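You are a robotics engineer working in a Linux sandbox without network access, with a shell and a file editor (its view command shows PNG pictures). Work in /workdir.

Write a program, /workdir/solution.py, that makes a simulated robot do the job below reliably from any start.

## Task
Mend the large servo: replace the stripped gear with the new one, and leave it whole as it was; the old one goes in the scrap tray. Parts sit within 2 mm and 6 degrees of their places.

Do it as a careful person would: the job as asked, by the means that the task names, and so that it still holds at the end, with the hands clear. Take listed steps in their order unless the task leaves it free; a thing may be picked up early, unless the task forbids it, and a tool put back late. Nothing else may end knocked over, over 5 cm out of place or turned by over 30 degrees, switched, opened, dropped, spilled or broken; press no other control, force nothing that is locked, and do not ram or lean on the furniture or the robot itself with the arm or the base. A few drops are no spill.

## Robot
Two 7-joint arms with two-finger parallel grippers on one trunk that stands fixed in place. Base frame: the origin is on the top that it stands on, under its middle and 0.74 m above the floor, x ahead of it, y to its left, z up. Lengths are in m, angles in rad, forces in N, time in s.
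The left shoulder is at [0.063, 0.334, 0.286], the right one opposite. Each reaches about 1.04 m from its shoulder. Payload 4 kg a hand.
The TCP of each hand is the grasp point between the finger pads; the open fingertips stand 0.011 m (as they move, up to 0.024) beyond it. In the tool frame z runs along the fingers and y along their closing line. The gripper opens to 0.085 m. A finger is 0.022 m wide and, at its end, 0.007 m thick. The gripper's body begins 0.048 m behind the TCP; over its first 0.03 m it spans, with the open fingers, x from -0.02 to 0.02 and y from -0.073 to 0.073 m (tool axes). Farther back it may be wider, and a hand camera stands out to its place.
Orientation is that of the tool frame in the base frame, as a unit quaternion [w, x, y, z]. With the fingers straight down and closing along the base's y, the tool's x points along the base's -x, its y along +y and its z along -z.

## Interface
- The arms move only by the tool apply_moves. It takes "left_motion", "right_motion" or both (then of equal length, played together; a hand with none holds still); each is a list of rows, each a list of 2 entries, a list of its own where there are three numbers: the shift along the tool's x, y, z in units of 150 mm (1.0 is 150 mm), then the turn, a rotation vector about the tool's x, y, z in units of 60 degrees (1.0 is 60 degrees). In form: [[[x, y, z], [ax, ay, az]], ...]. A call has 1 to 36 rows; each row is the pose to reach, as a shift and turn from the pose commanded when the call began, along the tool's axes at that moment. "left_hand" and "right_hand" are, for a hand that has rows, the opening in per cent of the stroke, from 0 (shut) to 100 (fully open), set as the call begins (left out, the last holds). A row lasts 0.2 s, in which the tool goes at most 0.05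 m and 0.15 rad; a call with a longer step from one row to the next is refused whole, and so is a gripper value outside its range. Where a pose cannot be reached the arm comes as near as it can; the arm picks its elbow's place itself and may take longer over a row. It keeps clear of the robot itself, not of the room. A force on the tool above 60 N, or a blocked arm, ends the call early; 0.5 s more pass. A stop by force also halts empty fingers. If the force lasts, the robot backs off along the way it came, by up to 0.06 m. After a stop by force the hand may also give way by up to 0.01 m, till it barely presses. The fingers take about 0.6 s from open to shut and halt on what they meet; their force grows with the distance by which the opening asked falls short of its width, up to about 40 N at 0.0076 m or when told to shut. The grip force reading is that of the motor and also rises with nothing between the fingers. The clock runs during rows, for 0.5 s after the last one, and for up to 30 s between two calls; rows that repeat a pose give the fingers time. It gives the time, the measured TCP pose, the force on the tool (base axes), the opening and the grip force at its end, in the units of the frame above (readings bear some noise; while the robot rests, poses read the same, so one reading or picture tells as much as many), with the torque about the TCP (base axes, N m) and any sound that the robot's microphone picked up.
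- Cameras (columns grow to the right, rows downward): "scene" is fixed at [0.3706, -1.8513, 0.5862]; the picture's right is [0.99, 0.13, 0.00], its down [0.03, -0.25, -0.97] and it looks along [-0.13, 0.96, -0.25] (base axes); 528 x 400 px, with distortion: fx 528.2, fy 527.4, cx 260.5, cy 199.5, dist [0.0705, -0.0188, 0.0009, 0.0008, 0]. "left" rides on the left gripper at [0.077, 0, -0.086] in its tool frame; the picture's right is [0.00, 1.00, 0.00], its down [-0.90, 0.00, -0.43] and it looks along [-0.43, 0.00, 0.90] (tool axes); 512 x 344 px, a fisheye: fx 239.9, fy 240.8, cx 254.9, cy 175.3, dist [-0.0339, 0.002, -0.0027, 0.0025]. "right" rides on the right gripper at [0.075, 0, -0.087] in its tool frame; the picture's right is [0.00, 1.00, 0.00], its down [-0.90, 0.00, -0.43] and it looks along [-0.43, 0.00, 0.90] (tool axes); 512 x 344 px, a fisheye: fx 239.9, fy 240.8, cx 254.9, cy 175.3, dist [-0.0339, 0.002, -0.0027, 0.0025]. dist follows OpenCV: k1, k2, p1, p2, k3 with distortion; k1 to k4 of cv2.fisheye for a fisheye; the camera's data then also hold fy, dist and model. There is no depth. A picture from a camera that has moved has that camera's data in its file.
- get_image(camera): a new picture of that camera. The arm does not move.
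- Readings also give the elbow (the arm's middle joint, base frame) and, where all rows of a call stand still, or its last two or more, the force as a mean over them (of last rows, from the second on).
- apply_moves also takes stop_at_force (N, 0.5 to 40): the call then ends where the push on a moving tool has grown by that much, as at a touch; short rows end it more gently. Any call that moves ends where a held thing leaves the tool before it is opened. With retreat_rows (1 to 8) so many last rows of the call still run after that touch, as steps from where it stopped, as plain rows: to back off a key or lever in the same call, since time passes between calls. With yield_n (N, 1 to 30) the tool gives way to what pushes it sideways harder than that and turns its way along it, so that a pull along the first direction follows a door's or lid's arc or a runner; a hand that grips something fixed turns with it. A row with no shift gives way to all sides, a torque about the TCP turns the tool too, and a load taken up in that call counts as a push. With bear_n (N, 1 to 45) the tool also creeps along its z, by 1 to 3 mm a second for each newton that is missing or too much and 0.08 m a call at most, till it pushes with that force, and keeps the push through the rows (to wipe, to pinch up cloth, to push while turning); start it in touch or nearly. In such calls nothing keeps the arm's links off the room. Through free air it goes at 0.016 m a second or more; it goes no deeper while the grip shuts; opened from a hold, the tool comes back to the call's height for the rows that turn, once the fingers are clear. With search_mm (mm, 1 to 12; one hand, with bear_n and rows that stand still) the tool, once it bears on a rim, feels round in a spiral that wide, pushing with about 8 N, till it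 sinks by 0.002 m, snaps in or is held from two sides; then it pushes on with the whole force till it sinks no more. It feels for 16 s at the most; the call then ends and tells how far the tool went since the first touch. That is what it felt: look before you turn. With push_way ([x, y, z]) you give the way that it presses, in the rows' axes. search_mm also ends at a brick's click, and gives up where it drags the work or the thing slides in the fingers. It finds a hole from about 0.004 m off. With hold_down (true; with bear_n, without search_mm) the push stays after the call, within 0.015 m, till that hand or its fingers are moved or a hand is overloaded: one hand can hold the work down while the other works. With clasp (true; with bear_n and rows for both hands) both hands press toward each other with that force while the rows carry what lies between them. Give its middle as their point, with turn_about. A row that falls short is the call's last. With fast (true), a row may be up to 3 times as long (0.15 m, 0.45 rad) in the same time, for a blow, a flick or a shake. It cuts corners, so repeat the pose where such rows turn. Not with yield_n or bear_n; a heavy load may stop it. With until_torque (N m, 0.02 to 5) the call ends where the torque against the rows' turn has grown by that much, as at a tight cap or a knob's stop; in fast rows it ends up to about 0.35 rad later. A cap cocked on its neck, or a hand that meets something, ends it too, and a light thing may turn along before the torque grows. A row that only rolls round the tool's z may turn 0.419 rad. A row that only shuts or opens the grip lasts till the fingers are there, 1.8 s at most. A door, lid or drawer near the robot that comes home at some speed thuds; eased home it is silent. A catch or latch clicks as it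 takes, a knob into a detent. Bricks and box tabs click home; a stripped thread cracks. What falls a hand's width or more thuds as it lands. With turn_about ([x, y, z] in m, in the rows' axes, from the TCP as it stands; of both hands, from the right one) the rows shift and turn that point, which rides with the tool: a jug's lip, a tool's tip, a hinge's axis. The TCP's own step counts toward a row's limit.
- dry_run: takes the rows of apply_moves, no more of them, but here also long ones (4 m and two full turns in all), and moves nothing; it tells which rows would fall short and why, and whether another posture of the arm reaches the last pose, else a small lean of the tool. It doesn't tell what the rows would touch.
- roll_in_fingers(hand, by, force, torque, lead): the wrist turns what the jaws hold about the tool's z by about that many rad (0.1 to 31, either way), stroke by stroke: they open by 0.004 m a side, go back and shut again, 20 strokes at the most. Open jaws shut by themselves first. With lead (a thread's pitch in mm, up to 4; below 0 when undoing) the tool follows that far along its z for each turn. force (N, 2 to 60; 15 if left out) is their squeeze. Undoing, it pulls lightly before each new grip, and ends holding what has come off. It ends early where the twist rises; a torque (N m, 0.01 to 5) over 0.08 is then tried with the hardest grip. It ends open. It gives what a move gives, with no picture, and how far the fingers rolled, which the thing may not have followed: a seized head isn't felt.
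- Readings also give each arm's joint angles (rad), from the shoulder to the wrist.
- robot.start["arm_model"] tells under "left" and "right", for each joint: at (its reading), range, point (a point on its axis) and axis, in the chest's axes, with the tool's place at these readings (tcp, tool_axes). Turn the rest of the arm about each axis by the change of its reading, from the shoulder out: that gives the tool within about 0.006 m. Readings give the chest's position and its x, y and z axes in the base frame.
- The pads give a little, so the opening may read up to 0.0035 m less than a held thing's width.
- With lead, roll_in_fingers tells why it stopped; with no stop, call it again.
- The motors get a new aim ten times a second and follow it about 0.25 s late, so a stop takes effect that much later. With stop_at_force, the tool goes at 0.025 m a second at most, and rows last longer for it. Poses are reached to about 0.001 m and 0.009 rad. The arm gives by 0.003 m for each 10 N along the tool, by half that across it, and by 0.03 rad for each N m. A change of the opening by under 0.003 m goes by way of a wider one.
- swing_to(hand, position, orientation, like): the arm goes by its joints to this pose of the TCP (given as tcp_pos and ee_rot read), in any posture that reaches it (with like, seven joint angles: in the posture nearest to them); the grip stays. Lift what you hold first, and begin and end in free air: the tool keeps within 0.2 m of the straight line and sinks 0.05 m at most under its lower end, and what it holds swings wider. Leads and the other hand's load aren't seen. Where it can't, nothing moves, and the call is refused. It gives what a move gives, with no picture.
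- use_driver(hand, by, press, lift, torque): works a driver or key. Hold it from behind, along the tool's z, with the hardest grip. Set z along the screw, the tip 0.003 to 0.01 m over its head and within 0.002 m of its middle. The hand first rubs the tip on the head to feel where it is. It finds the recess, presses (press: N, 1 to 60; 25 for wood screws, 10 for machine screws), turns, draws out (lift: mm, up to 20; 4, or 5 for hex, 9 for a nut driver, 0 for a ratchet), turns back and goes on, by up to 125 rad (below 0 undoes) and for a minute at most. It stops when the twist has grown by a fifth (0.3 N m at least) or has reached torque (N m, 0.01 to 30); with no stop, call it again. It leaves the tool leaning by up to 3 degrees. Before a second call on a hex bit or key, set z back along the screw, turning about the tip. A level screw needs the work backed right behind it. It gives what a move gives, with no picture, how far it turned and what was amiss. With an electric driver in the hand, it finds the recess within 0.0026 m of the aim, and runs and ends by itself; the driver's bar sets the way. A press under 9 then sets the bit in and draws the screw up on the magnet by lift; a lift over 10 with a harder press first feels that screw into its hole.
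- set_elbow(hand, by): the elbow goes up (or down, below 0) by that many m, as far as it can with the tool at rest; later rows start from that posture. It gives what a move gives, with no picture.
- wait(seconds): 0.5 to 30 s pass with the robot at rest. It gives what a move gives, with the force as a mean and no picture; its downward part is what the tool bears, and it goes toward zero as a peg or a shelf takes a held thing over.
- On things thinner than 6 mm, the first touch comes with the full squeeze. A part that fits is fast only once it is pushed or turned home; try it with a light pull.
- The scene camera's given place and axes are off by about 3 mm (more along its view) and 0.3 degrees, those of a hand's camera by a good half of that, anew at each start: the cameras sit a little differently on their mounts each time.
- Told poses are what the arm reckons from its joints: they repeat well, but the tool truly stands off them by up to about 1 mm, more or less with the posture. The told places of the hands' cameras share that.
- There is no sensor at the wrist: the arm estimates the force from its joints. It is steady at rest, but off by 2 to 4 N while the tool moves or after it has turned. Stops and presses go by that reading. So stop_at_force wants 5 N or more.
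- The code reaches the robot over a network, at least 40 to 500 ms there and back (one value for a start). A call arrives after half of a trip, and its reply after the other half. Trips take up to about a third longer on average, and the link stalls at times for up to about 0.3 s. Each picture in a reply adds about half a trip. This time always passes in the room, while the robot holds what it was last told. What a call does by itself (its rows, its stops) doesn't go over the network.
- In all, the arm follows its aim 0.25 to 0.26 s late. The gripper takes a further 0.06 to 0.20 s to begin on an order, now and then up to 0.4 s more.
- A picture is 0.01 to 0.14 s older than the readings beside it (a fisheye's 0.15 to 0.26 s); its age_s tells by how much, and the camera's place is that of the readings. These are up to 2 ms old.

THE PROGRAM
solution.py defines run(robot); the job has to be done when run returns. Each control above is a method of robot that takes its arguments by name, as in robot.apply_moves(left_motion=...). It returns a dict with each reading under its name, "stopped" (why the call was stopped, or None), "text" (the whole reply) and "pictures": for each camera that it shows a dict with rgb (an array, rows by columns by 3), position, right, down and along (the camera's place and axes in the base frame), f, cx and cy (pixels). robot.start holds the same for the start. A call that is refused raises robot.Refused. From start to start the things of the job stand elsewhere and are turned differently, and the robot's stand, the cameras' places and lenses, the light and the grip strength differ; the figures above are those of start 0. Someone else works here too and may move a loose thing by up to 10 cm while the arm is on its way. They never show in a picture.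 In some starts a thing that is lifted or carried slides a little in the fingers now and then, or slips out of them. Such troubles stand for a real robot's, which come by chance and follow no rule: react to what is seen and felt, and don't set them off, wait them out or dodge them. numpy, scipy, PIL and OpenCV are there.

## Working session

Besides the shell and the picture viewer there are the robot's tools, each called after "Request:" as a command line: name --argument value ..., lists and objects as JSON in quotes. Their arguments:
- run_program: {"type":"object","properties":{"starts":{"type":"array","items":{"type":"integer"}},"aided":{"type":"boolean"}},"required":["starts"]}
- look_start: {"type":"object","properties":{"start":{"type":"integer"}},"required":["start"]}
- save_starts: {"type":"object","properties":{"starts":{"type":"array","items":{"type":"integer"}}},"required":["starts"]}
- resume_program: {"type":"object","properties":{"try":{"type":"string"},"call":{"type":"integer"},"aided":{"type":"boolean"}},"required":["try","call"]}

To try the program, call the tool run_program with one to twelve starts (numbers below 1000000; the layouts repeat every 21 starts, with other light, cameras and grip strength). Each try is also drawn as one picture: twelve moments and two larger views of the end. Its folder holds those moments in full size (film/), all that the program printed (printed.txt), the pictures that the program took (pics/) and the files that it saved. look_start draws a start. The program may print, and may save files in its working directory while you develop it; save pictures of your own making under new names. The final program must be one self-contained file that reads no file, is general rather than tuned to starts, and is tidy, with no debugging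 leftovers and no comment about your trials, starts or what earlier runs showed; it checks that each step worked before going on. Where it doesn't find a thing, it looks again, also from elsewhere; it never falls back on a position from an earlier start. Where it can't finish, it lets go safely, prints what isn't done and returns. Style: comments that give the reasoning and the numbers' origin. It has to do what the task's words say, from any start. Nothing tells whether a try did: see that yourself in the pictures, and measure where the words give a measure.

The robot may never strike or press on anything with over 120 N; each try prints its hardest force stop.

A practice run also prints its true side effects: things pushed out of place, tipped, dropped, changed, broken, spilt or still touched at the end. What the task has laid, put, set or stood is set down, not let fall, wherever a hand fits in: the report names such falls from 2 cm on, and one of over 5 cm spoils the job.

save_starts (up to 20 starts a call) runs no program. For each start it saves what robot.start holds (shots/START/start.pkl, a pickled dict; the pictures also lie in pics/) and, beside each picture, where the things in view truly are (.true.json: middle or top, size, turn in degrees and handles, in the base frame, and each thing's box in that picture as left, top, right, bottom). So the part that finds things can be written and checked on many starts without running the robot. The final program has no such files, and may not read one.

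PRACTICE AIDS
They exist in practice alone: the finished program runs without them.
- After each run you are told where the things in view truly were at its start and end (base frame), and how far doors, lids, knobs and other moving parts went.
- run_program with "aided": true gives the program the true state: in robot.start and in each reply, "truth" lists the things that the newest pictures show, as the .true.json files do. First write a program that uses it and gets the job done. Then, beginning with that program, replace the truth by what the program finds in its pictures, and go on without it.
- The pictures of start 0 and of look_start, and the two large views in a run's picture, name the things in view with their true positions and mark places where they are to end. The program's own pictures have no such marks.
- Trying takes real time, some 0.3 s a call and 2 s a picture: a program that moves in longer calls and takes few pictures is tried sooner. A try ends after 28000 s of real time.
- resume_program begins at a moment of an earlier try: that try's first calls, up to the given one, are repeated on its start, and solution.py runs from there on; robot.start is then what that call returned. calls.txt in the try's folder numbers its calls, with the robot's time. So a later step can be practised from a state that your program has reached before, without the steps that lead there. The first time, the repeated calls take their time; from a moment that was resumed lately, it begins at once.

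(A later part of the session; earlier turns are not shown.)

View /tmp/a.png

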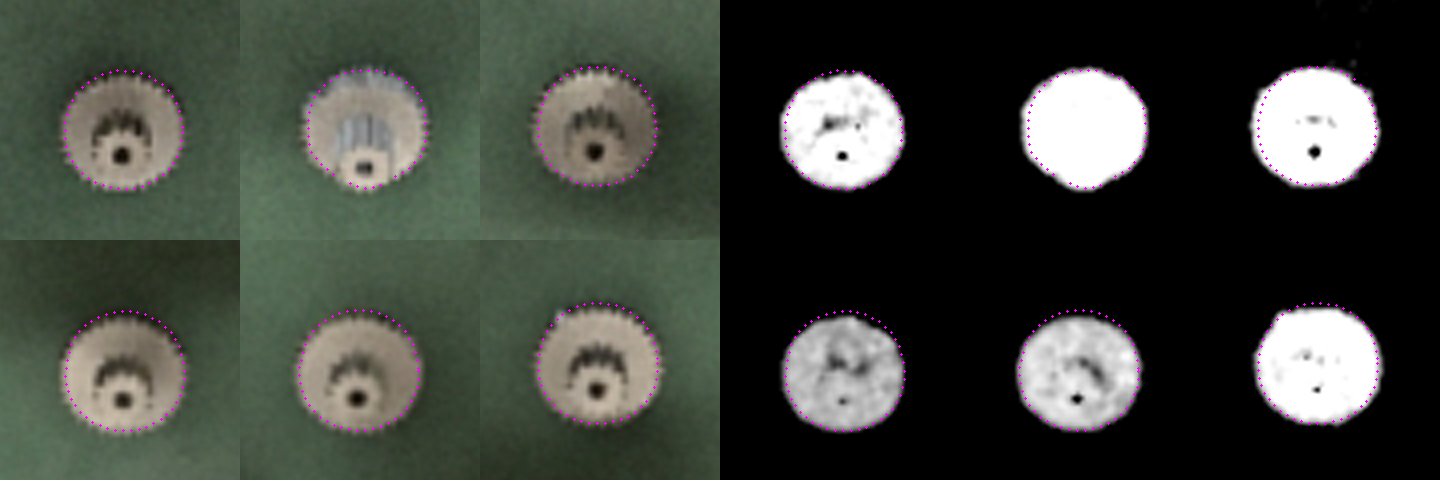

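```bash
cd /workdir && wc -l dev/*.py dev/*.sh && cat dev/mk.sh dev/lg.sh dev/ed.py
```

```text
   48 dev/cam.py
   18 dev/e1.py
   21 dev/e2.py
   34 dev/e3.py
   23 dev/e4.py
   31 dev/e5.py
    5 dev/ed.py
  115 dev/fake.py
   85 dev/lib0.py
   15 dev/mont.py
   17 dev/off.py
  105 dev/p1_geom.py
   84 dev/p2_parts.py
  215 dev/p3_vision.py
   87 dev/p4_bench.py
  307 dev/p5_motion.py
  213 dev/p6_scout.py
  320 dev/p7_job.py
   54 dev/x_debug.py
   23 dev/x_survey.py
   17 dev/x_t.py
    3 dev/lg.sh
    8 dev/mk.sh
 1848 total
#!/bin/bash
cd /workdir
python3 - "$@" <<'P'
import sys,glob
fs=sorted(glob.glob('dev/p[0-9]_*.py'))+sys.argv[1:]
open('solution.py','w').write('\n\n\n'.join(open(f).read().strip('\n') for f in fs)+'\n')
P
python3 -c "import ast;ast.parse(open('/workdir/solution.py').read())"
#!/bin/bash
# lg.sh file pattern : compact log
grep -E "$2" $1 | sed -E 's/stopped in row [0-9]+ \([a-z]+ hand\): /STOP:/; s/the force on the tool ch.*/touch/; s/ +/ /g; s/\[ /[/g; s/<persist|<mend//g; s/the (left|right) tool went since the first touch/went/' | cut -c1-${3:-190}
import glob
def sub(n,a,b):
    f=glob.glob(f'/workdir/dev/{n}*.py')[0]; s=open(f).read(); assert s.count(a)==1,(f,s.count(a),a); open(f,'w').write(s.replace(a,b))
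def between(n,a,z,b):
    f=glob.glob(f'/workdir/dev/{n}*.py')[0]; s=open(f).read(); i=s.index(a); j=s.index(z,i) if z else len(s); open(f,'w').write(s[:i]+b+s[j:])
```

```bash
cd /workdir && cat dev/p1_*.py dev/p2_*.py dev/p3_*.py
```

```text
"""Mend the large servo."""
import itertools

import cv2
import numpy as np
from scipy import ndimage
from scipy.spatial.transform import Rotation

# ======================================================================
# Geometry
# ======================================================================

UP = np.array([0.0, 0.0, 1.0])
FINGERS_DOWN = np.diag([1.0, -1.0, -1.0])


def unit(v):
    return v / (np.linalg.norm(v, axis=-1, keepdims=True) + 1e-12)


def wrap(angle, period=2 * np.pi):
    return (angle + period / 2) % period - period / 2


def turn(rotvec):
    return Rotation.from_rotvec(rotvec).as_matrix()


def turn_of(matrix):
    return Rotation.from_matrix(matrix).as_rotvec()


def turn_z(angle):
    return turn(np.multiply.outer(angle, UP))


def turn_y(angle):
    return turn(np.multiply.outer(angle, [0.0, 1.0, 0.0]))


def tip_over(axis):
    """The shortest turn (a rotation vector) that takes the vertical to this axis."""
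    return unit(np.cross(UP, axis)) * np.arccos(np.clip(axis[2], -1, 1))


def tool_down(yaw, lean=0.0):
    """Tool axes with the fingers down and the camera on the side that yaw names.

    A lean above 0 turns the tool about its closing line so that the camera rises.
    """
    return turn_z(yaw) @ FINGERS_DOWN @ turn_y(lean)


def combinations(*choices):
    """All combinations of the choices, as one array for each."""
    return [np.array(column) for column in zip(*itertools.product(*choices))]


def all_round(count):
    return np.arange(count) * 2 * np.pi / count


def distance_to_segment(points, a, b):
    a, b = np.asarray(a, float), np.asarray(b, float)
    along = np.clip((points - a) @ (b - a) / ((b - a) @ (b - a)), 0, 1)
    return np.linalg.norm(points - a - along[..., None] * (b - a), axis=-1)


class Pose:
    """A place p and axes R (as columns), or a whole array of them."""

    def __init__(self, p, R=np.eye(3)):
        shape = np.broadcast_shapes(np.shape(p)[:-1], np.shape(R)[:-2])
        self.p = np.broadcast_to(p, shape + (3,)).astype(float)
        self.R = np.broadcast_to(R, shape + (3, 3)).astype(float)

    def __getitem__(self, index):
        return Pose(self.p[index], self.R[index])

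    def __mul__(self, other):
        return Pose(self.apply(other.p), self.R @ other.R)

    def inverse(self):
        return Pose(-self.R.T @ self.p, self.R.T)

    def apply(self, points):
        return np.einsum("...ij,...j->...i", self.R, points) + self.p

    def shifted(self, by):
        return Pose(self.p + by, self.R)

    def raised(self, by):
        return self.shifted(np.multiply.outer(by, UP))

    @property
    def axis(self):
        return self.R[..., 2]

    @property
    def tilt(self):
        return np.arccos(np.clip(self.R[..., 2, 2], -1, 1))

    @property
    def yaw(self):
        return np.arctan2(self.R[..., 1, 0], self.R[..., 0, 0])
# ======================================================================
# The things of the job (sizes measured in the hand cameras' pictures)
# ======================================================================

def cylinder(diameter, bottom, top, x=0.0):
    angles = np.arange(24) * np.pi / 12
    rim = diameter / 2 * np.c_[np.cos(angles), np.sin(angles)] + [x, 0]
    return np.vstack([np.c_[rim, np.full(24, z)] for z in (bottom, top)])


def box(length, width, bottom, top):
    return np.array(list(itertools.product((-length / 2, length / 2), (-width / 2, width / 2), (bottom, top))))


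def rounded(length, width, radius, z):
    corners = box(length - 2 * radius, width - 2 * radius, 0, 0)[::2]
    return np.vstack([corner + cylinder(2 * radius, z, z)[:24:2] for corner in corners])


class Thing:
    """Convex pieces of one colour (and maybe a hub of another), in a frame at the middle of its foot."""

    def __init__(self, name, colour, pieces, hub=np.zeros((0, 3))):
        self.name, self.colour, self.pieces = name, colour, pieces
        self.corners = np.vstack(pieces + [hub])
        self.radius = np.hypot(*self.corners[:, :2].T).max()
        self.half_width = self.corners[:, 1].max()
        self.height = self.corners[:, 2].max()
        self.round = self.radius < 1.05 * self.half_width
        widest = max(pieces, key=lambda piece: piece[:, 1].max())
        self.middle = widest[:, 2].mean() * UP
        self.pose = None                 # None while it isn't known where it lies

    @property
    def place(self):
        return self.pose.apply(self.middle)


class Part(Thing):
    """A part of the servo.

    seat: its foot in the servo's frame.   grip: the width at which it is held upright.
    tips: the height on it that the fingertips stay above.
    engages: how far above its seat it meets the pin or shaft that guides it.
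    snaps: it has to be pressed home.      keeps_turn: it goes back turned as it was.
    """

    def __init__(self, name, colour, pieces, seat, grip, tips, engages, snaps=False, keeps_turn=True, **hub):
        super().__init__(name, colour, pieces, **hub)
        self.seat, self.grip, self.tips, self.engages = Pose(seat), grip, tips, engages
        self.snaps, self.keeps_turn = snaps, keeps_turn
        self.seated = False


# The servo's frame lies on the bench under the cover's middle, with x toward the wheel.
OUTPUT_X, MIDDLE_X, DECK = 0.016, -0.003, 0.052
TRAY_FLOOR = 0.004


def make_parts():
    """The wheel, the cover, the output gear, the stripped gear and the new gear."""
    middle_gear = dict(pieces=[cylinder(0.024, 0, 0.006), cylinder(0.0105, 0.006, 0.016)],
                       seat=(MIDDLE_X, 0, DECK), grip=0.01, tips=0.008, engages=0.016, keeps_turn=False)
    return (Part("drive wheel", "yellow", [cylinder(0.015, 0, 0.0075), cylinder(0.028, 0.0075, 0.0155)],
                 seat=(OUTPUT_X, 0, 0.078), grip=0.028, tips=0.005, engages=0.008, snaps=True),
            Part("gear cover", "red", [box(0.068, 0.036, 0, 0.0235), cylinder(0.015, 0.0235, 0.026, OUTPUT_X)],
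                 seat=(0, 0, 0.049), grip=0.036, tips=0.007, engages=0.017, snaps=True),
            Part("output gear", "brass", [cylinder(0.0243, 0.0065, 0.0125), cylinder(0.008, 0.0125, 0.026),
                                          cylinder(0.0062, 0.026, 0.0335)],
                 hub=cylinder(0.011, 0, 0.0065), seat=(OUTPUT_X, 0, DECK), grip=0.008, tips=0.0185, engages=0.012),
            Part("stripped gear", "grey", **middle_gear),
            Part("new gear", "white", **middle_gear))


def make_servo():
    """What stays when it is stripped down: lugs, base plate, clamps, tabs, case and pins."""
    return Thing("servo", "blue",
                 [box(0.16, 0.023, 0, 0.006), box(0.12, 0.08, 0, 0.006), box(0.06, 0.052, 0, 0.024),
                  box(0.088, 0.028, 0.032, 0.037), box(0.068, 0.036, 0, DECK), box(0.046, 0.006, DECK, 0.068)])


def make_tray():
    return Thing("scrap tray", "neutral",
                 [np.vstack([rounded(0.092, 0.072, 0.01, 0.0), rounded(0.1, 0.08, 0.01, 0.024)])])
# ======================================================================
# Seeing
# ======================================================================

# The green bench top in a picture in which white things come out grey. Each picture is
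# scaled to this, which takes out the light's strength and the camera's colour cast.
BENCH_COLOUR = np.array([93.0, 118.0, 96.0], np.float32)


def ramp(value, zero, one):
    return np.clip((value - zero) / (one - zero), 0, 1)


def sample(image, pixels):
    """The image at these (..., 2) pixel places; 0 outside it."""
    grid = pixels.reshape(len(pixels), -1, 2).astype(np.float32)
    values = cv2.remap(image, grid, None, cv2.INTER_LINEAR)
    return values.reshape(pixels.shape[:-1] + image.shape[2:])


def disc(radius):
    """A round kernel with this radius in cells."""
    span = np.arange(-int(np.ceil(radius)), int(np.ceil(radius)) + 1)
    return (np.hypot(*np.meshgrid(span, span)) <= radius).astype(np.uint8)


class View:
    """A hand camera's picture. mount is the correction of that camera's place, in the tool frame."""

    def __init__(self, picture, tool, opening, mount, bare_points, pillars):
        self.picture, self.tool, self.mount = picture, tool, mount
        self.axes = np.array([picture["right"], picture["down"], picture["along"]], float)
        rgb = cv2.GaussianBlur(picture["rgb"].astype(np.float32), (0, 0), 0.7)
        self.seen = self._unhidden(opening, pillars)
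        pixels = self.project(bare_points)
        pixels = pixels[sample(self.seen, pixels) > 0.99]
        bench = np.median(sample(rgb, pixels), axis=0) if len(pixels) > 20 else BENCH_COLOUR
        rgb *= BENCH_COLOUR / np.maximum(bench, 1)
        self.bright = rgb.mean(2) / BENCH_COLOUR.mean()
        # Ratios of the channels don't change in a shadow; the 6 keeps the grain of dark pixels down.
        red, green, blue = cv2.split(np.log(rgb + 6))
        self.red_green, self.green_blue = red - green, green - blue
        self._likeness = {}

    @property
    def position(self):
        return self.picture["position"] + self.tool.R @ self.mount

    def project(self, points):
        x, y, z = np.moveaxis((points - self.position) @ self.axes.T, -1, 0)
        aside = np.hypot(x, y) + 1e-9
        angle = np.minimum(np.arctan2(aside, z), 1.5)
        scale = angle * np.polyval(np.r_[self.picture["dist"][::-1], 1], angle ** 2) / aside
        return np.stack([self.picture["cx"] + self.picture["f"] * x * scale,
                         self.picture["cy"] + self.picture["fy"] * y * scale], -1)

    def _unhidden(self, opening, pillars):
        """1 where the picture shows the room: inside the lens's circle, and beside the fingers
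        and the pillars (the trunk and the arms' feet, which are as grey as a gear)."""
        rows, columns = self.picture["rgb"].shape[:2]
        seen = np.zeros((rows, columns), np.float32)
        cv2.circle(seen, (round(self.picture["cx"]), round(self.picture["cy"])), columns // 2 - 6, 1, -1)
        half, tip = opening / 2, finger_reach(opening)
        pad = list(itertools.product((-0.011, 0.011), (half, half + 0.007), (tip - 0.001, tip - 0.04)))
        back = list(itertools.product((-0.008, 0.008), (half, half + 0.016), (tip - 0.006, tip - 0.04)))
        links = [(x, y, z) for x in (-0.021, 0.021) for y, z in
                 ((half, tip - 0.04), (half + 0.034, tip - 0.046), (0.075, -0.06), (0.004, -0.07))]
        palm = list(itertools.product((-0.021, 0.021), (0, 0.04), (-0.046, -0.075)))
        for corners, side in itertools.product((pad, back, links, palm), (-1, 1)):
            pixels = self.project(self.tool.apply(np.multiply(corners, [1, side, 1])))
            cv2.fillConvexPoly(seen, cv2.convexHull(np.round(pixels).astype(np.int32)), 0)
        for a, b, radius in pillars:
            for centre in np.linspace(a, b, 2 + int(1.5 * np.linalg.norm(np.subtract(a, b)) / radius)):
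                sight = unit(centre - self.position)
                if sight @ self.axes[2] > 0.2:
                    pixels = self.project(Pose(centre, turn(tip_over(sight))).apply(cylinder(2 * radius, 0, 0)))
                    cv2.fillConvexPoly(seen, cv2.convexHull(np.round(pixels).astype(np.int32)), 0)
        return cv2.erode(seen, disc(1))

    def likeness(self, colour):
        """From 0 to 1, how much each pixel looks like this colour. Each ramp lies halfway
        between the readings of that material and of the ones it has to be told from."""
        if colour not in self._likeness:
            rg, gb = self.red_green, self.green_blue
            green, warm = (gb - rg) / 2, rg + gb
            if colour == "bench":
                like = ramp(green, 0.08, 0.15) * ramp(np.abs(warm), 0.4, 0.3) * ramp(self.bright, 0.1, 0.2)
            elif colour == "neutral":
                like = ramp(green, 0.16, 0.06) * ramp(warm, 0.55, 0.3) * ramp(warm, -0.45, -0.22)
            elif colour == "white":
                like = self.likeness("neutral") * ramp(self.bright, 0.3, 0.55)
            elif colour == "grey":
                like = self.likeness("neutral")
            elif colour == "red":
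                like = ramp(rg, 0.2, 0.6) * ramp(gb - 0.5 * rg, 0.25, 0.0)
            elif colour == "blue":
                like = ramp(warm, -0.25, -0.45) * ramp(gb, 0.0, -0.15)
            else:   # the yellow plastic and the brass differ only in brightness
                like = ramp(gb, 0.35, 0.8) * ramp(rg - 0.5 * gb, 0.15, -0.05) * ramp(rg, -0.1, 0.05)
            self._likeness[colour] = like.astype(np.float32)
        return self._likeness[colour]

    def outline(self, thing, pose):
        """Points on the thing (base frame) that lie on its silhouette, about 2 pixels apart,
        their pixels, and the silhouette's outward normals there."""
        hulls = []
        for piece in thing.pieces:
            corners = pose.apply(piece)
            pixels = self.project(corners)
            order = cv2.convexHull(pixels.astype(np.float32), returnPoints=False)[:, 0]
            hulls.append((corners[order], pixels[order]))
        points, onward = [], []
        for corners, pixels in hulls:
            edges = np.roll(corners, -1, 0) - corners
            ends = np.r_[0, np.cumsum(np.linalg.norm(np.roll(pixels, -1, 0) - pixels, axis=1))]
            at = np.interp(np.arange(0.5, ends[-1], 2.0), ends, np.arange(len(ends)))
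            edge = at.astype(int)
            here = corners[edge] + (at - edge)[:, None] * edges[edge]
            shown, spots = np.ones(len(here), bool), self.project(here)
            for _, other in hulls:
                if other is not pixels:
                    outward = unit(np.roll(other, -1, 0) - other) @ [[0, -1], [1, 0]]
                    shown &= (spots @ outward.T - (other * outward).sum(1)).max(1) > 0.7
            points.append(here[shown])
            onward.append(edges[edge][shown])
        points, onward = np.vstack(points), np.vstack(onward)
        pixels = self.project(points)
        return points, pixels, unit(self.project(points + 0.01 * onward) - pixels) @ [[0, -1], [1, 0]]

    def edges(self, thing, pose, reach):
        """Where the thing's colour ends, within reach (m) of its silhouette: the points, how their
        pixels move outward per metre that they move, how far out the edge is, and how clear it is."""
        points, pixels, normals = self.outline(thing, pose)
        if not len(points):
            return points, points, np.zeros(0), np.zeros(0)
        span = np.ceil(reach * self.picture["f"] / np.linalg.norm(pose.p - self.position)) + 3
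        steps = np.arange(-span, span + 0.1, 0.5)
        across = pixels[:, None] + steps[:, None] * normals[:, None]
        drop = -ndimage.gaussian_filter1d(sample(self.likeness(thing.colour), across), 2.0, order=1, mode="nearest")
        drop *= ndimage.minimum_filter1d(sample(self.seen, across), 5) > 0.99
        best = 1 + np.argmax((drop * (1 - 0.4 * (steps / span) ** 2))[:, 1:-1], axis=1)
        before, peak, after = (drop[np.arange(len(drop)), best + k] for k in (-1, 0, 1))
        out = steps[best] + 0.25 * np.clip((after - before) / np.maximum(2 * peak - before - after, 1e-6), -2, 2)
        # A full step in a picture blurred by a pixel falls by about 0.14 in half a pixel.
        clear = ramp(np.minimum(before, after), 0.03, 0.11) * (sample(self.seen, pixels) > 0.99)
        moves = np.stack([((self.project(points + 1e-4 * axis) - pixels) * normals).sum(1) / 1e-4
                          for axis in np.eye(3)], 1)
        return points, moves, out, clear

    def silhouette(self, thing, pose):
        inside = np.zeros(self.seen.shape, np.uint8)
        for piece in thing.pieces:
            pixels = self.project(pose.apply(piece))
            pixels -= 0.5 * unit(pixels - pixels.mean(0))      # the filling adds half a pixel
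            cv2.fillConvexPoly(inside, cv2.convexHull(np.round(16 * pixels).astype(np.int32)), 1, shift=4)
        return inside

    def agreement(self, thing, pose):
        """Overlap (0 to 1) of the silhouette with the thing's colour in and 4 mm round it,
        and the share of the silhouette that is in sight."""
        inside = self.silhouette(thing, pose)
        rim = 0.004 * self.picture["f"] / np.linalg.norm(pose.p - self.position)
        around = cv2.dilate(inside, disc(min(rim + 1, 12))) - inside
        like = self.likeness(thing.colour) * self.seen
        in_sight = (inside * self.seen).sum()
        return (inside * like).sum() / (in_sight + (around * like).sum() + 1), in_sight / (inside.sum() + 1.0)


def agreement(views, thing, pose):
    overlap, in_sight = np.array([view.agreement(thing, pose) for view in views]).T
    return overlap @ in_sight / max(in_sight.sum(), 0.3)


def fit(views, members, pose, leeway, reach=0.008, axes=np.eye(3), mount=None):
    """Move a pose until the silhouettes of its members, (thing, pose in that frame), lie on
    the edges in the views.

    leeway: how far it may be off along and about the three axes (m, rad; 0 holds it fixed).
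    mount: a camera's correction, which is then found too, in place.
    """
    leeway = np.r_[leeway, np.full(3, 0.0 if mount is None else 0.002), 0.5]
    pivot = members[0][1].apply(members[0][0].middle)
    total = np.zeros(10)       # in units of the leeway; the last is how far colours bleed outward, in pixels
    for within in np.geomspace(reach, 0.0012, 7):
        rows, misses, weights = [], [], []
        for view, (thing, offset) in itertools.product(views, members):
            points, moves, out, clear = view.edges(thing, pose * offset, within)
            out = out - total[9] * leeway[9]
            own = -moves @ view.tool.R if view.mount is mount else 0 * moves
            rows.append(np.c_[moves @ axes, np.cross(points - pose.apply(pivot), moves) @ axes,
                              own, np.ones(len(out))])
            misses.append(out)
            weights.append(clear / (1 + (out / (0.4 + 0.3 * within * np.linalg.norm(moves, axis=1))) ** 2))
        rows, misses, weights = np.vstack(rows) * leeway, np.concatenate(misses), np.concatenate(weights)
        step = np.linalg.solve(rows.T @ (weights[:, None] * rows) + np.eye(10), rows.T @ (weights * misses) - total)
        step /= max(1.0, np.linalg.norm((step * leeway)[3:6]) / 0.3)
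        total += step
        step *= leeway
        R = turn(axes @ step[3:6]) @ pose.R
        pose = Pose(pose.apply(pivot) + axes @ step[:3] - R @ pivot, R)
        if mount is not None:
            mount += step[6:9]
    return pose


ON_A_LEVEL = np.array([0.02, 0.02, 0.0, 0.0, 0.0, 0.5])
UPRIGHT = np.array([0.02, 0.02, 0.02, 0.0, 0.0, 0.5])
ANY_WAY = np.array([0.02, 0.02, 0.02, 0.5, 0.5, 0.5])


def fit_thing(views, thing, pose, leeway, **options):
    found = fit(views, [(thing, Pose([0, 0, 0]))], pose, leeway, **options)
    if thing.round:     # a silhouette doesn't show its turn, so that stays as it was
        found.R = pose.R @ turn(tip_over(pose.R.T @ found.axis))
    return found
```

```bash
cd /workdir && cat dev/p4_*.py dev/p5_*.py
```

```text
# ======================================================================
# The map of the bench
# ======================================================================

CELL = 0.005
GRID = np.dstack(np.meshgrid(np.arange(-0.2, 0.8, CELL), np.arange(-1.0, 1.0, CELL), 0.0, indexing="ij"))
TALLEST = 0.27                       # the leaflet on its stand
LEVELS = (0.0, 0.01, 0.02, 0.035, 0.05, 0.07, 0.09, 0.12, 0.16, 0.21)
WALL = 9.0


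def footprint(points, margin=0.0):
    """The cells under the convex hull of these points."""
    cells = np.round((points[:, :2] - GRID[0, 0, :2]) / CELL).astype(np.int32)[:, ::-1]
    under = cv2.fillConvexPoly(np.zeros(GRID.shape[:2], np.uint8), cv2.convexHull(cells.copy()), 1)
    return cv2.dilate(under, disc(margin / CELL)) > 0


def around(values, outer, inner=0.0):
    """For each cell, the mean of the values between these distances from it."""
    kernel = disc(outer / CELL).astype(np.float32)
    if inner:
        hole = disc(inner / CELL)
        kernel -= np.pad(hole, (len(kernel) - len(hole)) // 2)
    return cv2.filter2D(values.astype(np.float32), -1, kernel / kernel.sum())


class Bench:
    """How high things may stand on each cell. What hasn't been seen counts as taken."""

    def __init__(self, things):
        self.things = things
        self.pillars = []                # where the robot stands; the arms keep clear of that by its model
        self.handled = None              # the part being taken, which is no obstacle
        self.carved = np.full(GRID.shape[:2], TALLEST, np.float32)
        self.indoors = np.zeros(GRID.shape[:2], bool)
        self._state, self._heights = None, {}

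    def no_wall_between(self, points):
        self.indoors = footprint(np.vstack([GRID[self.indoors], points]))

    def bare_points(self):
        """Points of the bare top. Before any picture: the strip that the robot itself stands on."""
        bare = self.carved == 0
        if not bare.any():
            bare = footprint(box(0.3, 0.6, 0, 0) + [0.15, 0, 0])
        return GRID[::3, ::3][bare[::3, ::3]]

    def carve(self, view):
        """The air is free wherever the bench's top is seen through it. Gives the cells seen bare."""
        top = cv2.erode((view.likeness("bench") * view.seen > 0.5).astype(np.uint8), disc(1.5))
        _, labels, stats, _ = cv2.connectedComponentsWithStats(top, connectivity=4)
        # Small green patches are print, such as the squares of a chess diagram.
        top = (top * (stats[:, cv2.CC_STAT_AREA] > 2500)[labels]).astype(np.float32)
        for level in LEVELS[::-1]:
            free = sample(top, view.project(GRID + level * UP)) > 0.99
            self.carved = np.where(free, np.minimum(self.carved, np.float32(level)), self.carved)
        if free.any():
            self.no_wall_between(GRID[free])
        return free

    def heights(self, radius=0.0):
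        """The greatest height within this radius of each cell."""
        state = [self.carved, self.indoors, self.handled] + [thing.pose for thing in self.things]
        if self._state is None or any(now is not then for now, then in zip(state, self._state)):
            heights = self.carved.copy()
            known = [thing for thing in self.things if thing.pose is not None]
            for thing in known:          # carving leaves a skirt round a thing; its model doesn't
                heights[footprint(thing.pose.apply(thing.corners), 0.025)] = 0
            for pillar in self.pillars:
                heights[footprint(pillar + cylinder(0.16, 0, 0))] = 0
            for thing in known:
                for piece in thing.pieces * (thing is not self.handled):
                    corners = thing.pose.apply(piece)
                    heights = np.maximum(heights, footprint(corners) * np.float32(corners[:, 2].max()))
            self._state, self._heights = state, {0: np.where(self.indoors, heights, np.float32(WALL))}
        cells = int(np.ceil(radius / CELL))
        if cells not in self._heights:
            self._heights[cells] = cv2.dilate(self._heights[0], disc(cells))
        return self._heights[cells]

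    def headroom(self, centres, radii):
        """How far spheres (..., k, 3) with these k radii are above what lies under them."""
        cells = np.round((centres[..., :2] - GRID[0, 0, :2]) / CELL).astype(int)
        cells = np.clip(cells, 0, np.array(GRID.shape[:2]) - 1)
        under = [self.heights(radius)[cells[..., k, 0], cells[..., k, 1]] for k, radius in enumerate(radii)]
        return centres[..., 2] - radii - np.stack(under, -1)
# ======================================================================
# The arms
# ======================================================================

STROKE = 0.085                           # full opening
ROW_SHIFT, ROW_TURN = 0.150, np.pi / 3   # the units of a row
MOST_ROWS = 36
CAMERA_IN_TOOL = np.array([0.076, 0.0, -0.087])
SAFE_HEIGHT = TALLEST + 0.05             # with the TCP this high the hand clears everything
# Every part is taken and put straight from this far above: the cover's skirt then clears the
# shaft by 13 mm, and the camera sees the part past the fingertips.
LIFT = 0.05

# The trunk as capsules (end, end, radius), measured in the scene camera's pictures:
# its foot, the two long edges of the plate on it, and the mast that leans backward.
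TRUNK = [((0.0, 0.0, 0.0), (0.0, 0.0, 0.045), 0.052),
         ((-0.11, 0.012, 0.093), (0.061, 0.012, 0.093), 0.016),
         ((-0.11, -0.012, 0.093), (0.061, -0.012, 0.093), 0.016),
         ((0.0, 0.0, 0.1), (-0.175, 0.0, 0.8), 0.02)]
SELF_MARGIN = 0.008                      # the arm model is good to 0.006 m


class Trouble(Exception):
    """A step didn't work; it can be tried again after a new look."""


def finger_reach(opening):
    """How far the fingertips stand beyond the TCP: they swing on 57 mm links, from
    0.011 m when open to 0.024 m when nearly shut."""
    return min(0.024, np.sqrt(0.05715 ** 2 - (opening / 2 - 0.0049) ** 2) - 0.032)


def hand_spheres(opening):
    """Spheres (x, y, z, radius; tool frame) that cover the hand above its fingertips."""
    half, tip = opening / 2, finger_reach(opening)
    spheres = [(0, 0, -0.075, 0.024), (0, 0, -0.135, 0.042),           # palm, body
               (0, 0, -0.18, 0.042), (0, 0, -0.225, 0.042), (0, 0, -0.27, 0.05),
               (0.083, 0, -0.098, 0.02), (0.055, 0, -0.115, 0.013),    # camera on its stalk
               (-0.04, 0, -0.103, 0.024)]                              # cable box
    for side in (-1, 1):
        spheres += [(0, side * (half + 0.005), tip - 0.036, 0.013),    # finger
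                    (0, side * (half + 0.014), tip - 0.06, 0.02),      # knuckles
                    (0, side * 0.048, -0.07, 0.024),
                    (0.058, side * 0.026, -0.15, 0.024)]               # the wrist's sensor bar
    return np.array(spheres)


def fingertips(opening):
    """Spheres in the four corners of the fingertips."""
    half = opening / 2 + 0.0035
    return np.array(list(itertools.product((-0.008, 0.008), (-half, half), [finger_reach(opening) - 0.003], [0.003])))


class Arm:
    """One arm, always worked with its elbow up in the plane through base and wrist."""

    def __init__(self, robot, name, bench):
        self.robot, self.name, self.bench = robot, name, bench
        self.other = None
        self.reply = robot.start
        self.pose = self.measured        # the commanded pose, from which rows count
        self.home = None                 # where it waits while the other arm moves
        self.part, self.held = None, None    # what it holds, and that part's pose in the tool frame
        self.sounds = ""
        self.mount = np.zeros(3)         # correction of the camera's told place
        model = robot.start["arm_model"][name]
        joints = np.array(model["point"]) + robot.start["chest position"]
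        self.limits = np.array(model["range"])
        self.side = -model["axis"][0][2]         # +1 left, -1 right: they mirror each other
        self.shoulder = np.array([joints[0, 0], joints[0, 1], joints[1, 2]])
        self.foot = (self.shoulder * [1, 1, 0], self.shoulder, 0.05)
        self.upper = np.linalg.norm(joints[3] - joints[1])
        self.fore = np.linalg.norm(joints[5] - joints[3])
        self.hand = np.linalg.norm(np.subtract(model["tcp"], model["point"][5]))

    # ---- readings

    def read(self, what):
        return np.array(self.reply[f"{self.name}_{what}"], float)

    @property
    def measured(self):
        return Pose(self.read("tcp_pos"), Rotation.from_quat(np.roll(self.read("ee_rot"), -1)).as_matrix())

    @property
    def width(self):
        return float(np.clip(self.read("grip_width"), 0, STROKE))

    def capsules(self):
        """This arm as the other one's obstacle: at home, where it will be when that one moves."""
        tool, elbow = self.measured, self.read("elbow")
        if self.home is not None and self.pose is not self.home:
            tool, elbow = self.home, self.solve(self.home[None])[1][0]
        wrist = tool.p - self.hand * tool.axis
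        return [self.foot, (self.shoulder, elbow, 0.055), (elbow, wrist, 0.06), (wrist, tool.p - 0.08 * tool.axis, 0.1)]

    def load(self, opening):
        """Spheres that keep 10 mm round the fingertips and the held part."""
        spheres = fingertips(opening)
        if self.part is not None:
            corners = self.held.apply(np.vstack([piece[::len(piece) // 8] for piece in self.part.pieces]))
            spheres = np.vstack([spheres, np.c_[corners, np.zeros(len(corners))]])
        return spheres + [0, 0, 0, 0.01]

    # ---- what can be reached, and without touching anything

    def solve(self, tools):
        """Joint angles, elbows and wrists for a row of tool poses."""
        wrist = tools.p - self.hand * tools.axis
        to = wrist - self.shoulder
        bearing = np.arctan2(to[:, 1], to[:, 0])
        cosine = ((to ** 2).sum(1) - self.upper ** 2 - self.fore ** 2) / (2 * self.upper * self.fore)
        bend = np.arccos(np.clip(cosine, -1, 1))
        pitch = (np.arctan2(np.hypot(to[:, 0], to[:, 1]), to[:, 2])
                 - np.arctan2(self.fore * np.sin(bend), self.upper + self.fore * np.cos(bend)))
        elbow = self.shoulder + self.upper * (turn_z(bearing) @ turn_y(pitch))[:, :, 2]
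        # What is left for the wrist is a z-y-z turn; its last joint reads 0 with the camera outward.
        rest = (turn_z(bearing) @ turn_y(pitch + bend)).transpose(0, 2, 1) @ tools.R @ turn_z(np.pi)
        roll = wrap(np.arctan2(rest[:, 1, 2], rest[:, 0, 2]), np.pi)
        rest = turn_z(-roll) @ rest
        nod, twist = np.arctan2(rest[:, 0, 2], rest[:, 2, 2]), np.arctan2(rest[:, 1, 0], rest[:, 1, 1])
        angles = np.stack([-self.side * bearing, pitch, 0 * bend, bend, self.side * roll, nod, self.side * twist], 1)
        return angles, elbow, wrist

    def room(self, tools, opening, load=np.zeros((0, 4))):
        """For a row of tool poses, the least clearance in m; below 0 if it touches or can't be reached."""
        angles, elbow, wrist = self.solve(tools)
        spheres = np.vstack([hand_spheres(opening), load])
        hand = tools[:, None].apply(spheres[:, :3])
        share = np.linspace(0, 1, 7)[None, :, None]
        forearm = wrist[:, None] + share * (elbow - wrist)[:, None]
        upper_arm = elbow[:, None] + share[:, :4] * (self.shoulder - elbow)[:, None]
        centres, radii = np.concatenate([hand, forearm, upper_arm], 1), np.r_[spheres[:, 3], np.full(11, 0.052)]
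        gaps = [distance_to_segment(centres, a, b) - radii - radius for a, b, radius in TRUNK + self.other.capsules()]
        gaps.append(distance_to_segment(hand, *self.foot[:2]) - spheres[:, 3] - 0.055)
        room = np.minimum(np.hstack(gaps).min(1) - SELF_MARGIN, self.bench.headroom(centres, radii).min(1))

        # The elbow wanders a little by itself, so the rolling joints keep more in reserve.
        reserve = np.array([0.3, 0.1, 0.0, 0.025, 0.3, 0.1, 0.3])
        within = (angles > self.limits[:, 0] + reserve) & (angles < self.limits[:, 1] - reserve)
        # Near a stretched elbow, or with a straight wrist rolled aside, small steps need large turns.
        steady = (angles[:, 3] > 0.3) & ((np.abs(angles[:, 5]) > 0.2) | (np.abs(angles[:, 4]) < 0.6))
        return np.where(within.all(1) & steady & (np.abs(angles[:, 4]) < 1.4), room, -1.0)

    def effort(self, tools, opening, tips_fit=False):
        """How awkward it is to come straight down to each of these poses; inf where it can't be done.

        tips_fit: the fingertips' room is known otherwise (the map is too coarse for the servo or the tray).
        """
        room = np.min([self.room(tools.raised(rise), opening) for rise in (0, LIFT / 2, LIFT)], 0)
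        tips = fingertips(opening)
        free = tips_fit | (self.bench.headroom(tools[:, None].apply(tips[:, :3]), tips[:, 3]).min(1) > 0)
        angles = self.solve(tools)[0]
        cost = (4 * (np.pi - tools.tilt) + 2 * ramp(room, 0.015, 0) + ramp(np.abs(angles[:, 6]), 1.6, 2.8)
                + ramp(angles[:, 3], self.limits[3, 1] - 0.12, self.limits[3, 1]))
        return np.where(free & (room > 0), cost, np.inf)

    def distance(self, tools):
        """How far these poses are from the present one, in m; a radian of twist counts as 0.1 m."""
        twist = self.solve(tools)[0][:, 6] - self.solve(self.pose[None])[0][0, 6]
        return np.linalg.norm(tools.p - self.pose.p, axis=1) + 0.1 * np.abs(twist)

    # ---- ways through free air

    def _state(self, pose, near=0.0):
        """A pose as (x, y, z, twist, tilt about x, tilt about y). The twist counts from the
        arm's own bearing, so a straight line in these numbers never winds the wrist past its end."""
        tilt = tip_over(-pose.axis)
        level = Pose(pose.p, turn(-tilt) @ pose.R)
        to = pose.p - self.hand * pose.axis - self.shoulder
        return np.r_[pose.p, near + wrap(level.yaw - np.arctan2(to[1], to[0]) - near), tilt[:2]]

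    def _poses(self, states):
        tilt = turn(np.c_[states[:, 4:], np.zeros(len(states))])
        to = states[:, :3] + self.hand * tilt[:, :, 2] - self.shoulder
        return Pose(states[:, :3], tilt @ turn_z(states[:, 3] + np.arctan2(to[:, 1], to[:, 0])) @ FINGERS_DOWN)

    def _along(self, corners, shift, angle):
        """Poses along straight lines between states, in steps of this shift and angle at most."""
        states = []
        for a, b in zip(corners, corners[1:]):
            axes = self._poses(np.linspace(a, b, 9)).R
            swing = 8 * np.linalg.norm(turn_of(axes[1:] @ axes[:-1].transpose(0, 2, 1)), axis=1).max()
            count = int(np.ceil(max(np.linalg.norm(b[:3] - a[:3]) / shift, swing / angle, 1)))
            states.append(np.linspace(a, b, count + 1)[1:])
        return self._poses(np.vstack(states))

    def _plan(self, goal, opening):
        """The shortest clear way: straight, else up, across and down, if need be round a corner."""
        a, b = self._state(self.pose, -self.side * self.read("joint angles")[6]), self._state(goal)
        ways = [[a, b]]
        top = max(a[2], b[2])
        asides = [(0, 0)] + [(r * np.cos(t), r * np.sin(t)) for r in (0.08, 0.16, 0.3, 0.4) for t in all_round(8)]
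        for height in {top, top + 0.03, top + 0.07, max(top, 0.24), max(top, SAFE_HEIGHT + 0.02)}:
            over_a, over_b = np.r_[a[:2], height, a[3:]], np.r_[b[:2], height, b[3:]]
            for aside, turned in itertools.product(asides, (0.5, 0.0, 1.0)):
                corner = np.r_[(a[:2] + b[:2]) / 2 + aside, height, a[3:] + turned * (b[3:] - a[3:])]
                ways.append([a, over_a, corner, over_b, b])
        ways.sort(key=lambda way: np.linalg.norm(np.diff(way, axis=0) * [1, 1, 1, 0.1, 0.1, 0.1], axis=1).sum())

        load = self.load(opening)
        # Where an end itself is tight, the way may be as tight near that end, but no tighter.
        ends = [min(self.room(end[None], opening, load)[0], 0) - 0.002 for end in (self.pose, goal)]
        for way in ways:
            way = [a] + ([state for last, state in zip(way, way[1:]) if not np.allclose(state, last)] or [b])
            tools = self._along(way, 0.012, 0.12)
            need = np.zeros(len(tools.p))
            need[:10] = ends[0] * (ends[0] < -1)     # it may begin with a joint in its reserve
            for end, room in zip((a, b), ends):
                near = np.linalg.norm(tools.p[:, :2] - end[:2], axis=1) < 0.005
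                need[near] = np.minimum(need[near], room)
            if (self.room(tools, opening, load) >= need).all():
                return way
        return None

    # ---- moving

    def _play(self, poses, opening=None, **options):
        """One call of apply_moves through these poses. Gives the reason if something stopped it."""
        back = self.pose.inverse()
        options[f"{self.name}_motion"] = [[(step.p / ROW_SHIFT).tolist(), (turn_of(step.R) / ROW_TURN).tolist()]
                                          for step in (back * pose for pose in poses)]
        if opening is not None:
            options[f"{self.name}_hand"] = float(np.clip(100 * opening / STROKE, 0, 100))
        try:
            self.reply = self.other.reply = self.robot.apply_moves(**options)
        except self.robot.Refused as refusal:
            raise Trouble(f"a move was refused ({refusal})")
        self.sounds += "".join(line for line in self.reply["text"].split("\n") if line.startswith("heard"))
        stop = self.reply["stopped"] or ""
        short = "out of reach" in self.reply["text"]
        if "on the row's line" in stop:
            way = unit(poses[-1].p - self.pose.p)
            self.pose = Pose(self.pose.p + way * (way @ (self.measured.p - self.pose.p)), poses[-1].R)
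        else:
            self.pose = self.measured if stop or short else poses[-1]
        # The thinnest thing ever held is the shaft's 6 mm tip.
        if self.part is not None and self.width < 0.003:
            name, self.part = self.part.name, None
            raise Trouble(f"the {name} slipped out of the fingers")
        if short:
            raise Trouble("the arm fell short of a pose")
        return stop

    def _follow(self, poses, opening=None):
        for first in range(0, len(poses), MOST_ROWS):
            stop = self._play(poses[first:first + MOST_ROWS], None if first else opening)
            if stop:
                raise Trouble(f"a move was cut short ({stop})")

    def _line(self, goal, step):
        shift, swing = goal.p - self.pose.p, turn_of(goal.R @ self.pose.R.T)
        count = int(np.clip(np.ceil(max(np.linalg.norm(shift) / step, np.linalg.norm(swing) / 0.1)), 1, MOST_ROWS))
        return [Pose(self.pose.p + shift * k / count, turn(swing * k / count) @ self.pose.R)
                for k in range(1, count + 1)]

    def slide(self, goal, step=0.012):
        """A straight move, with step metres a row."""
        self._follow(self._line(goal, step))

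    def feel(self, depth, force=6.0, step=0.002):
        """Go straight down by this much, or till a touch. True if it touched."""
        return bool(self._play(self._line(self.pose.raised(-depth), step), stop_at_force=force))

    def search(self):
        """Feel round for the hole, pressing downward."""
        self._play([self.pose] * 5, bear_n=10, search_mm=4, push_way=(self.pose.R.T @ -UP).tolist())

    def set_fingers(self, opening):
        self._follow([self.pose] * 3, opening)

    def travel(self, goal, opening=None):
        """Go through free air, once the other arm is at home. False if there is no clear way."""
        way = self._plan(goal, max(self.width, opening or 0.0))
        if way is None:
            return False
        if goal is not self.home:
            self.other.go_home()
        # A part is carried at 0.1 m/s, an empty hand goes at nearly the rows' limit.
        # Two still rows let it settle, as a picture may be a quarter of a second old.
        poses = list(self._along(way, 0.04 if self.part is None else 0.02, 0.135))
        self._follow(poses + [goal] * 2, opening if abs((opening or 0) - self.width) > 0.003 else None)
        if np.linalg.norm(self.read("elbow") - self.solve(goal[None])[1][0]) > 0.06:
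            self.reply = self.other.reply = self.robot.set_elbow(hand=self.name, by=0.2)
        return True

    def travel_to_best(self, tools, costs, opening=None):
        """Go to the cheapest of these poses that there is a way to. Gives its index, or None."""
        for index in np.argsort(costs)[:6]:
            if np.isfinite(costs[index]) and self.travel(tools[index], opening):
                return index
        return None

    def stations(self, bearings, radius):
        """Poses high over the bench, with the camera outward; bearings above 0 are to the arm's own side."""
        yaws = self.side * np.radians(bearings)
        return Pose(self.foot[0] + radius * turn_z(yaws)[..., 0] + SAFE_HEIGHT * UP, tool_down(yaws))

    def choose_home(self):
        """As far round to its own side as the room has been seen to be free, with 3 cm to spare."""
        stations = self.stations(np.arange(75, -1, -15), 0.35)
        roomy = self.room(stations, STROKE, hand_spheres(STROKE)[:8] + [0, 0, 0, 0.03]) > 0
        self.home = stations[np.argmax(roomy)] if roomy.any() else self.pose

    def go_home(self):
        if self.home is not None and self.pose is not self.home and not self.travel(self.home):
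            raise Trouble(f"the {self.name} arm finds no way out")
```

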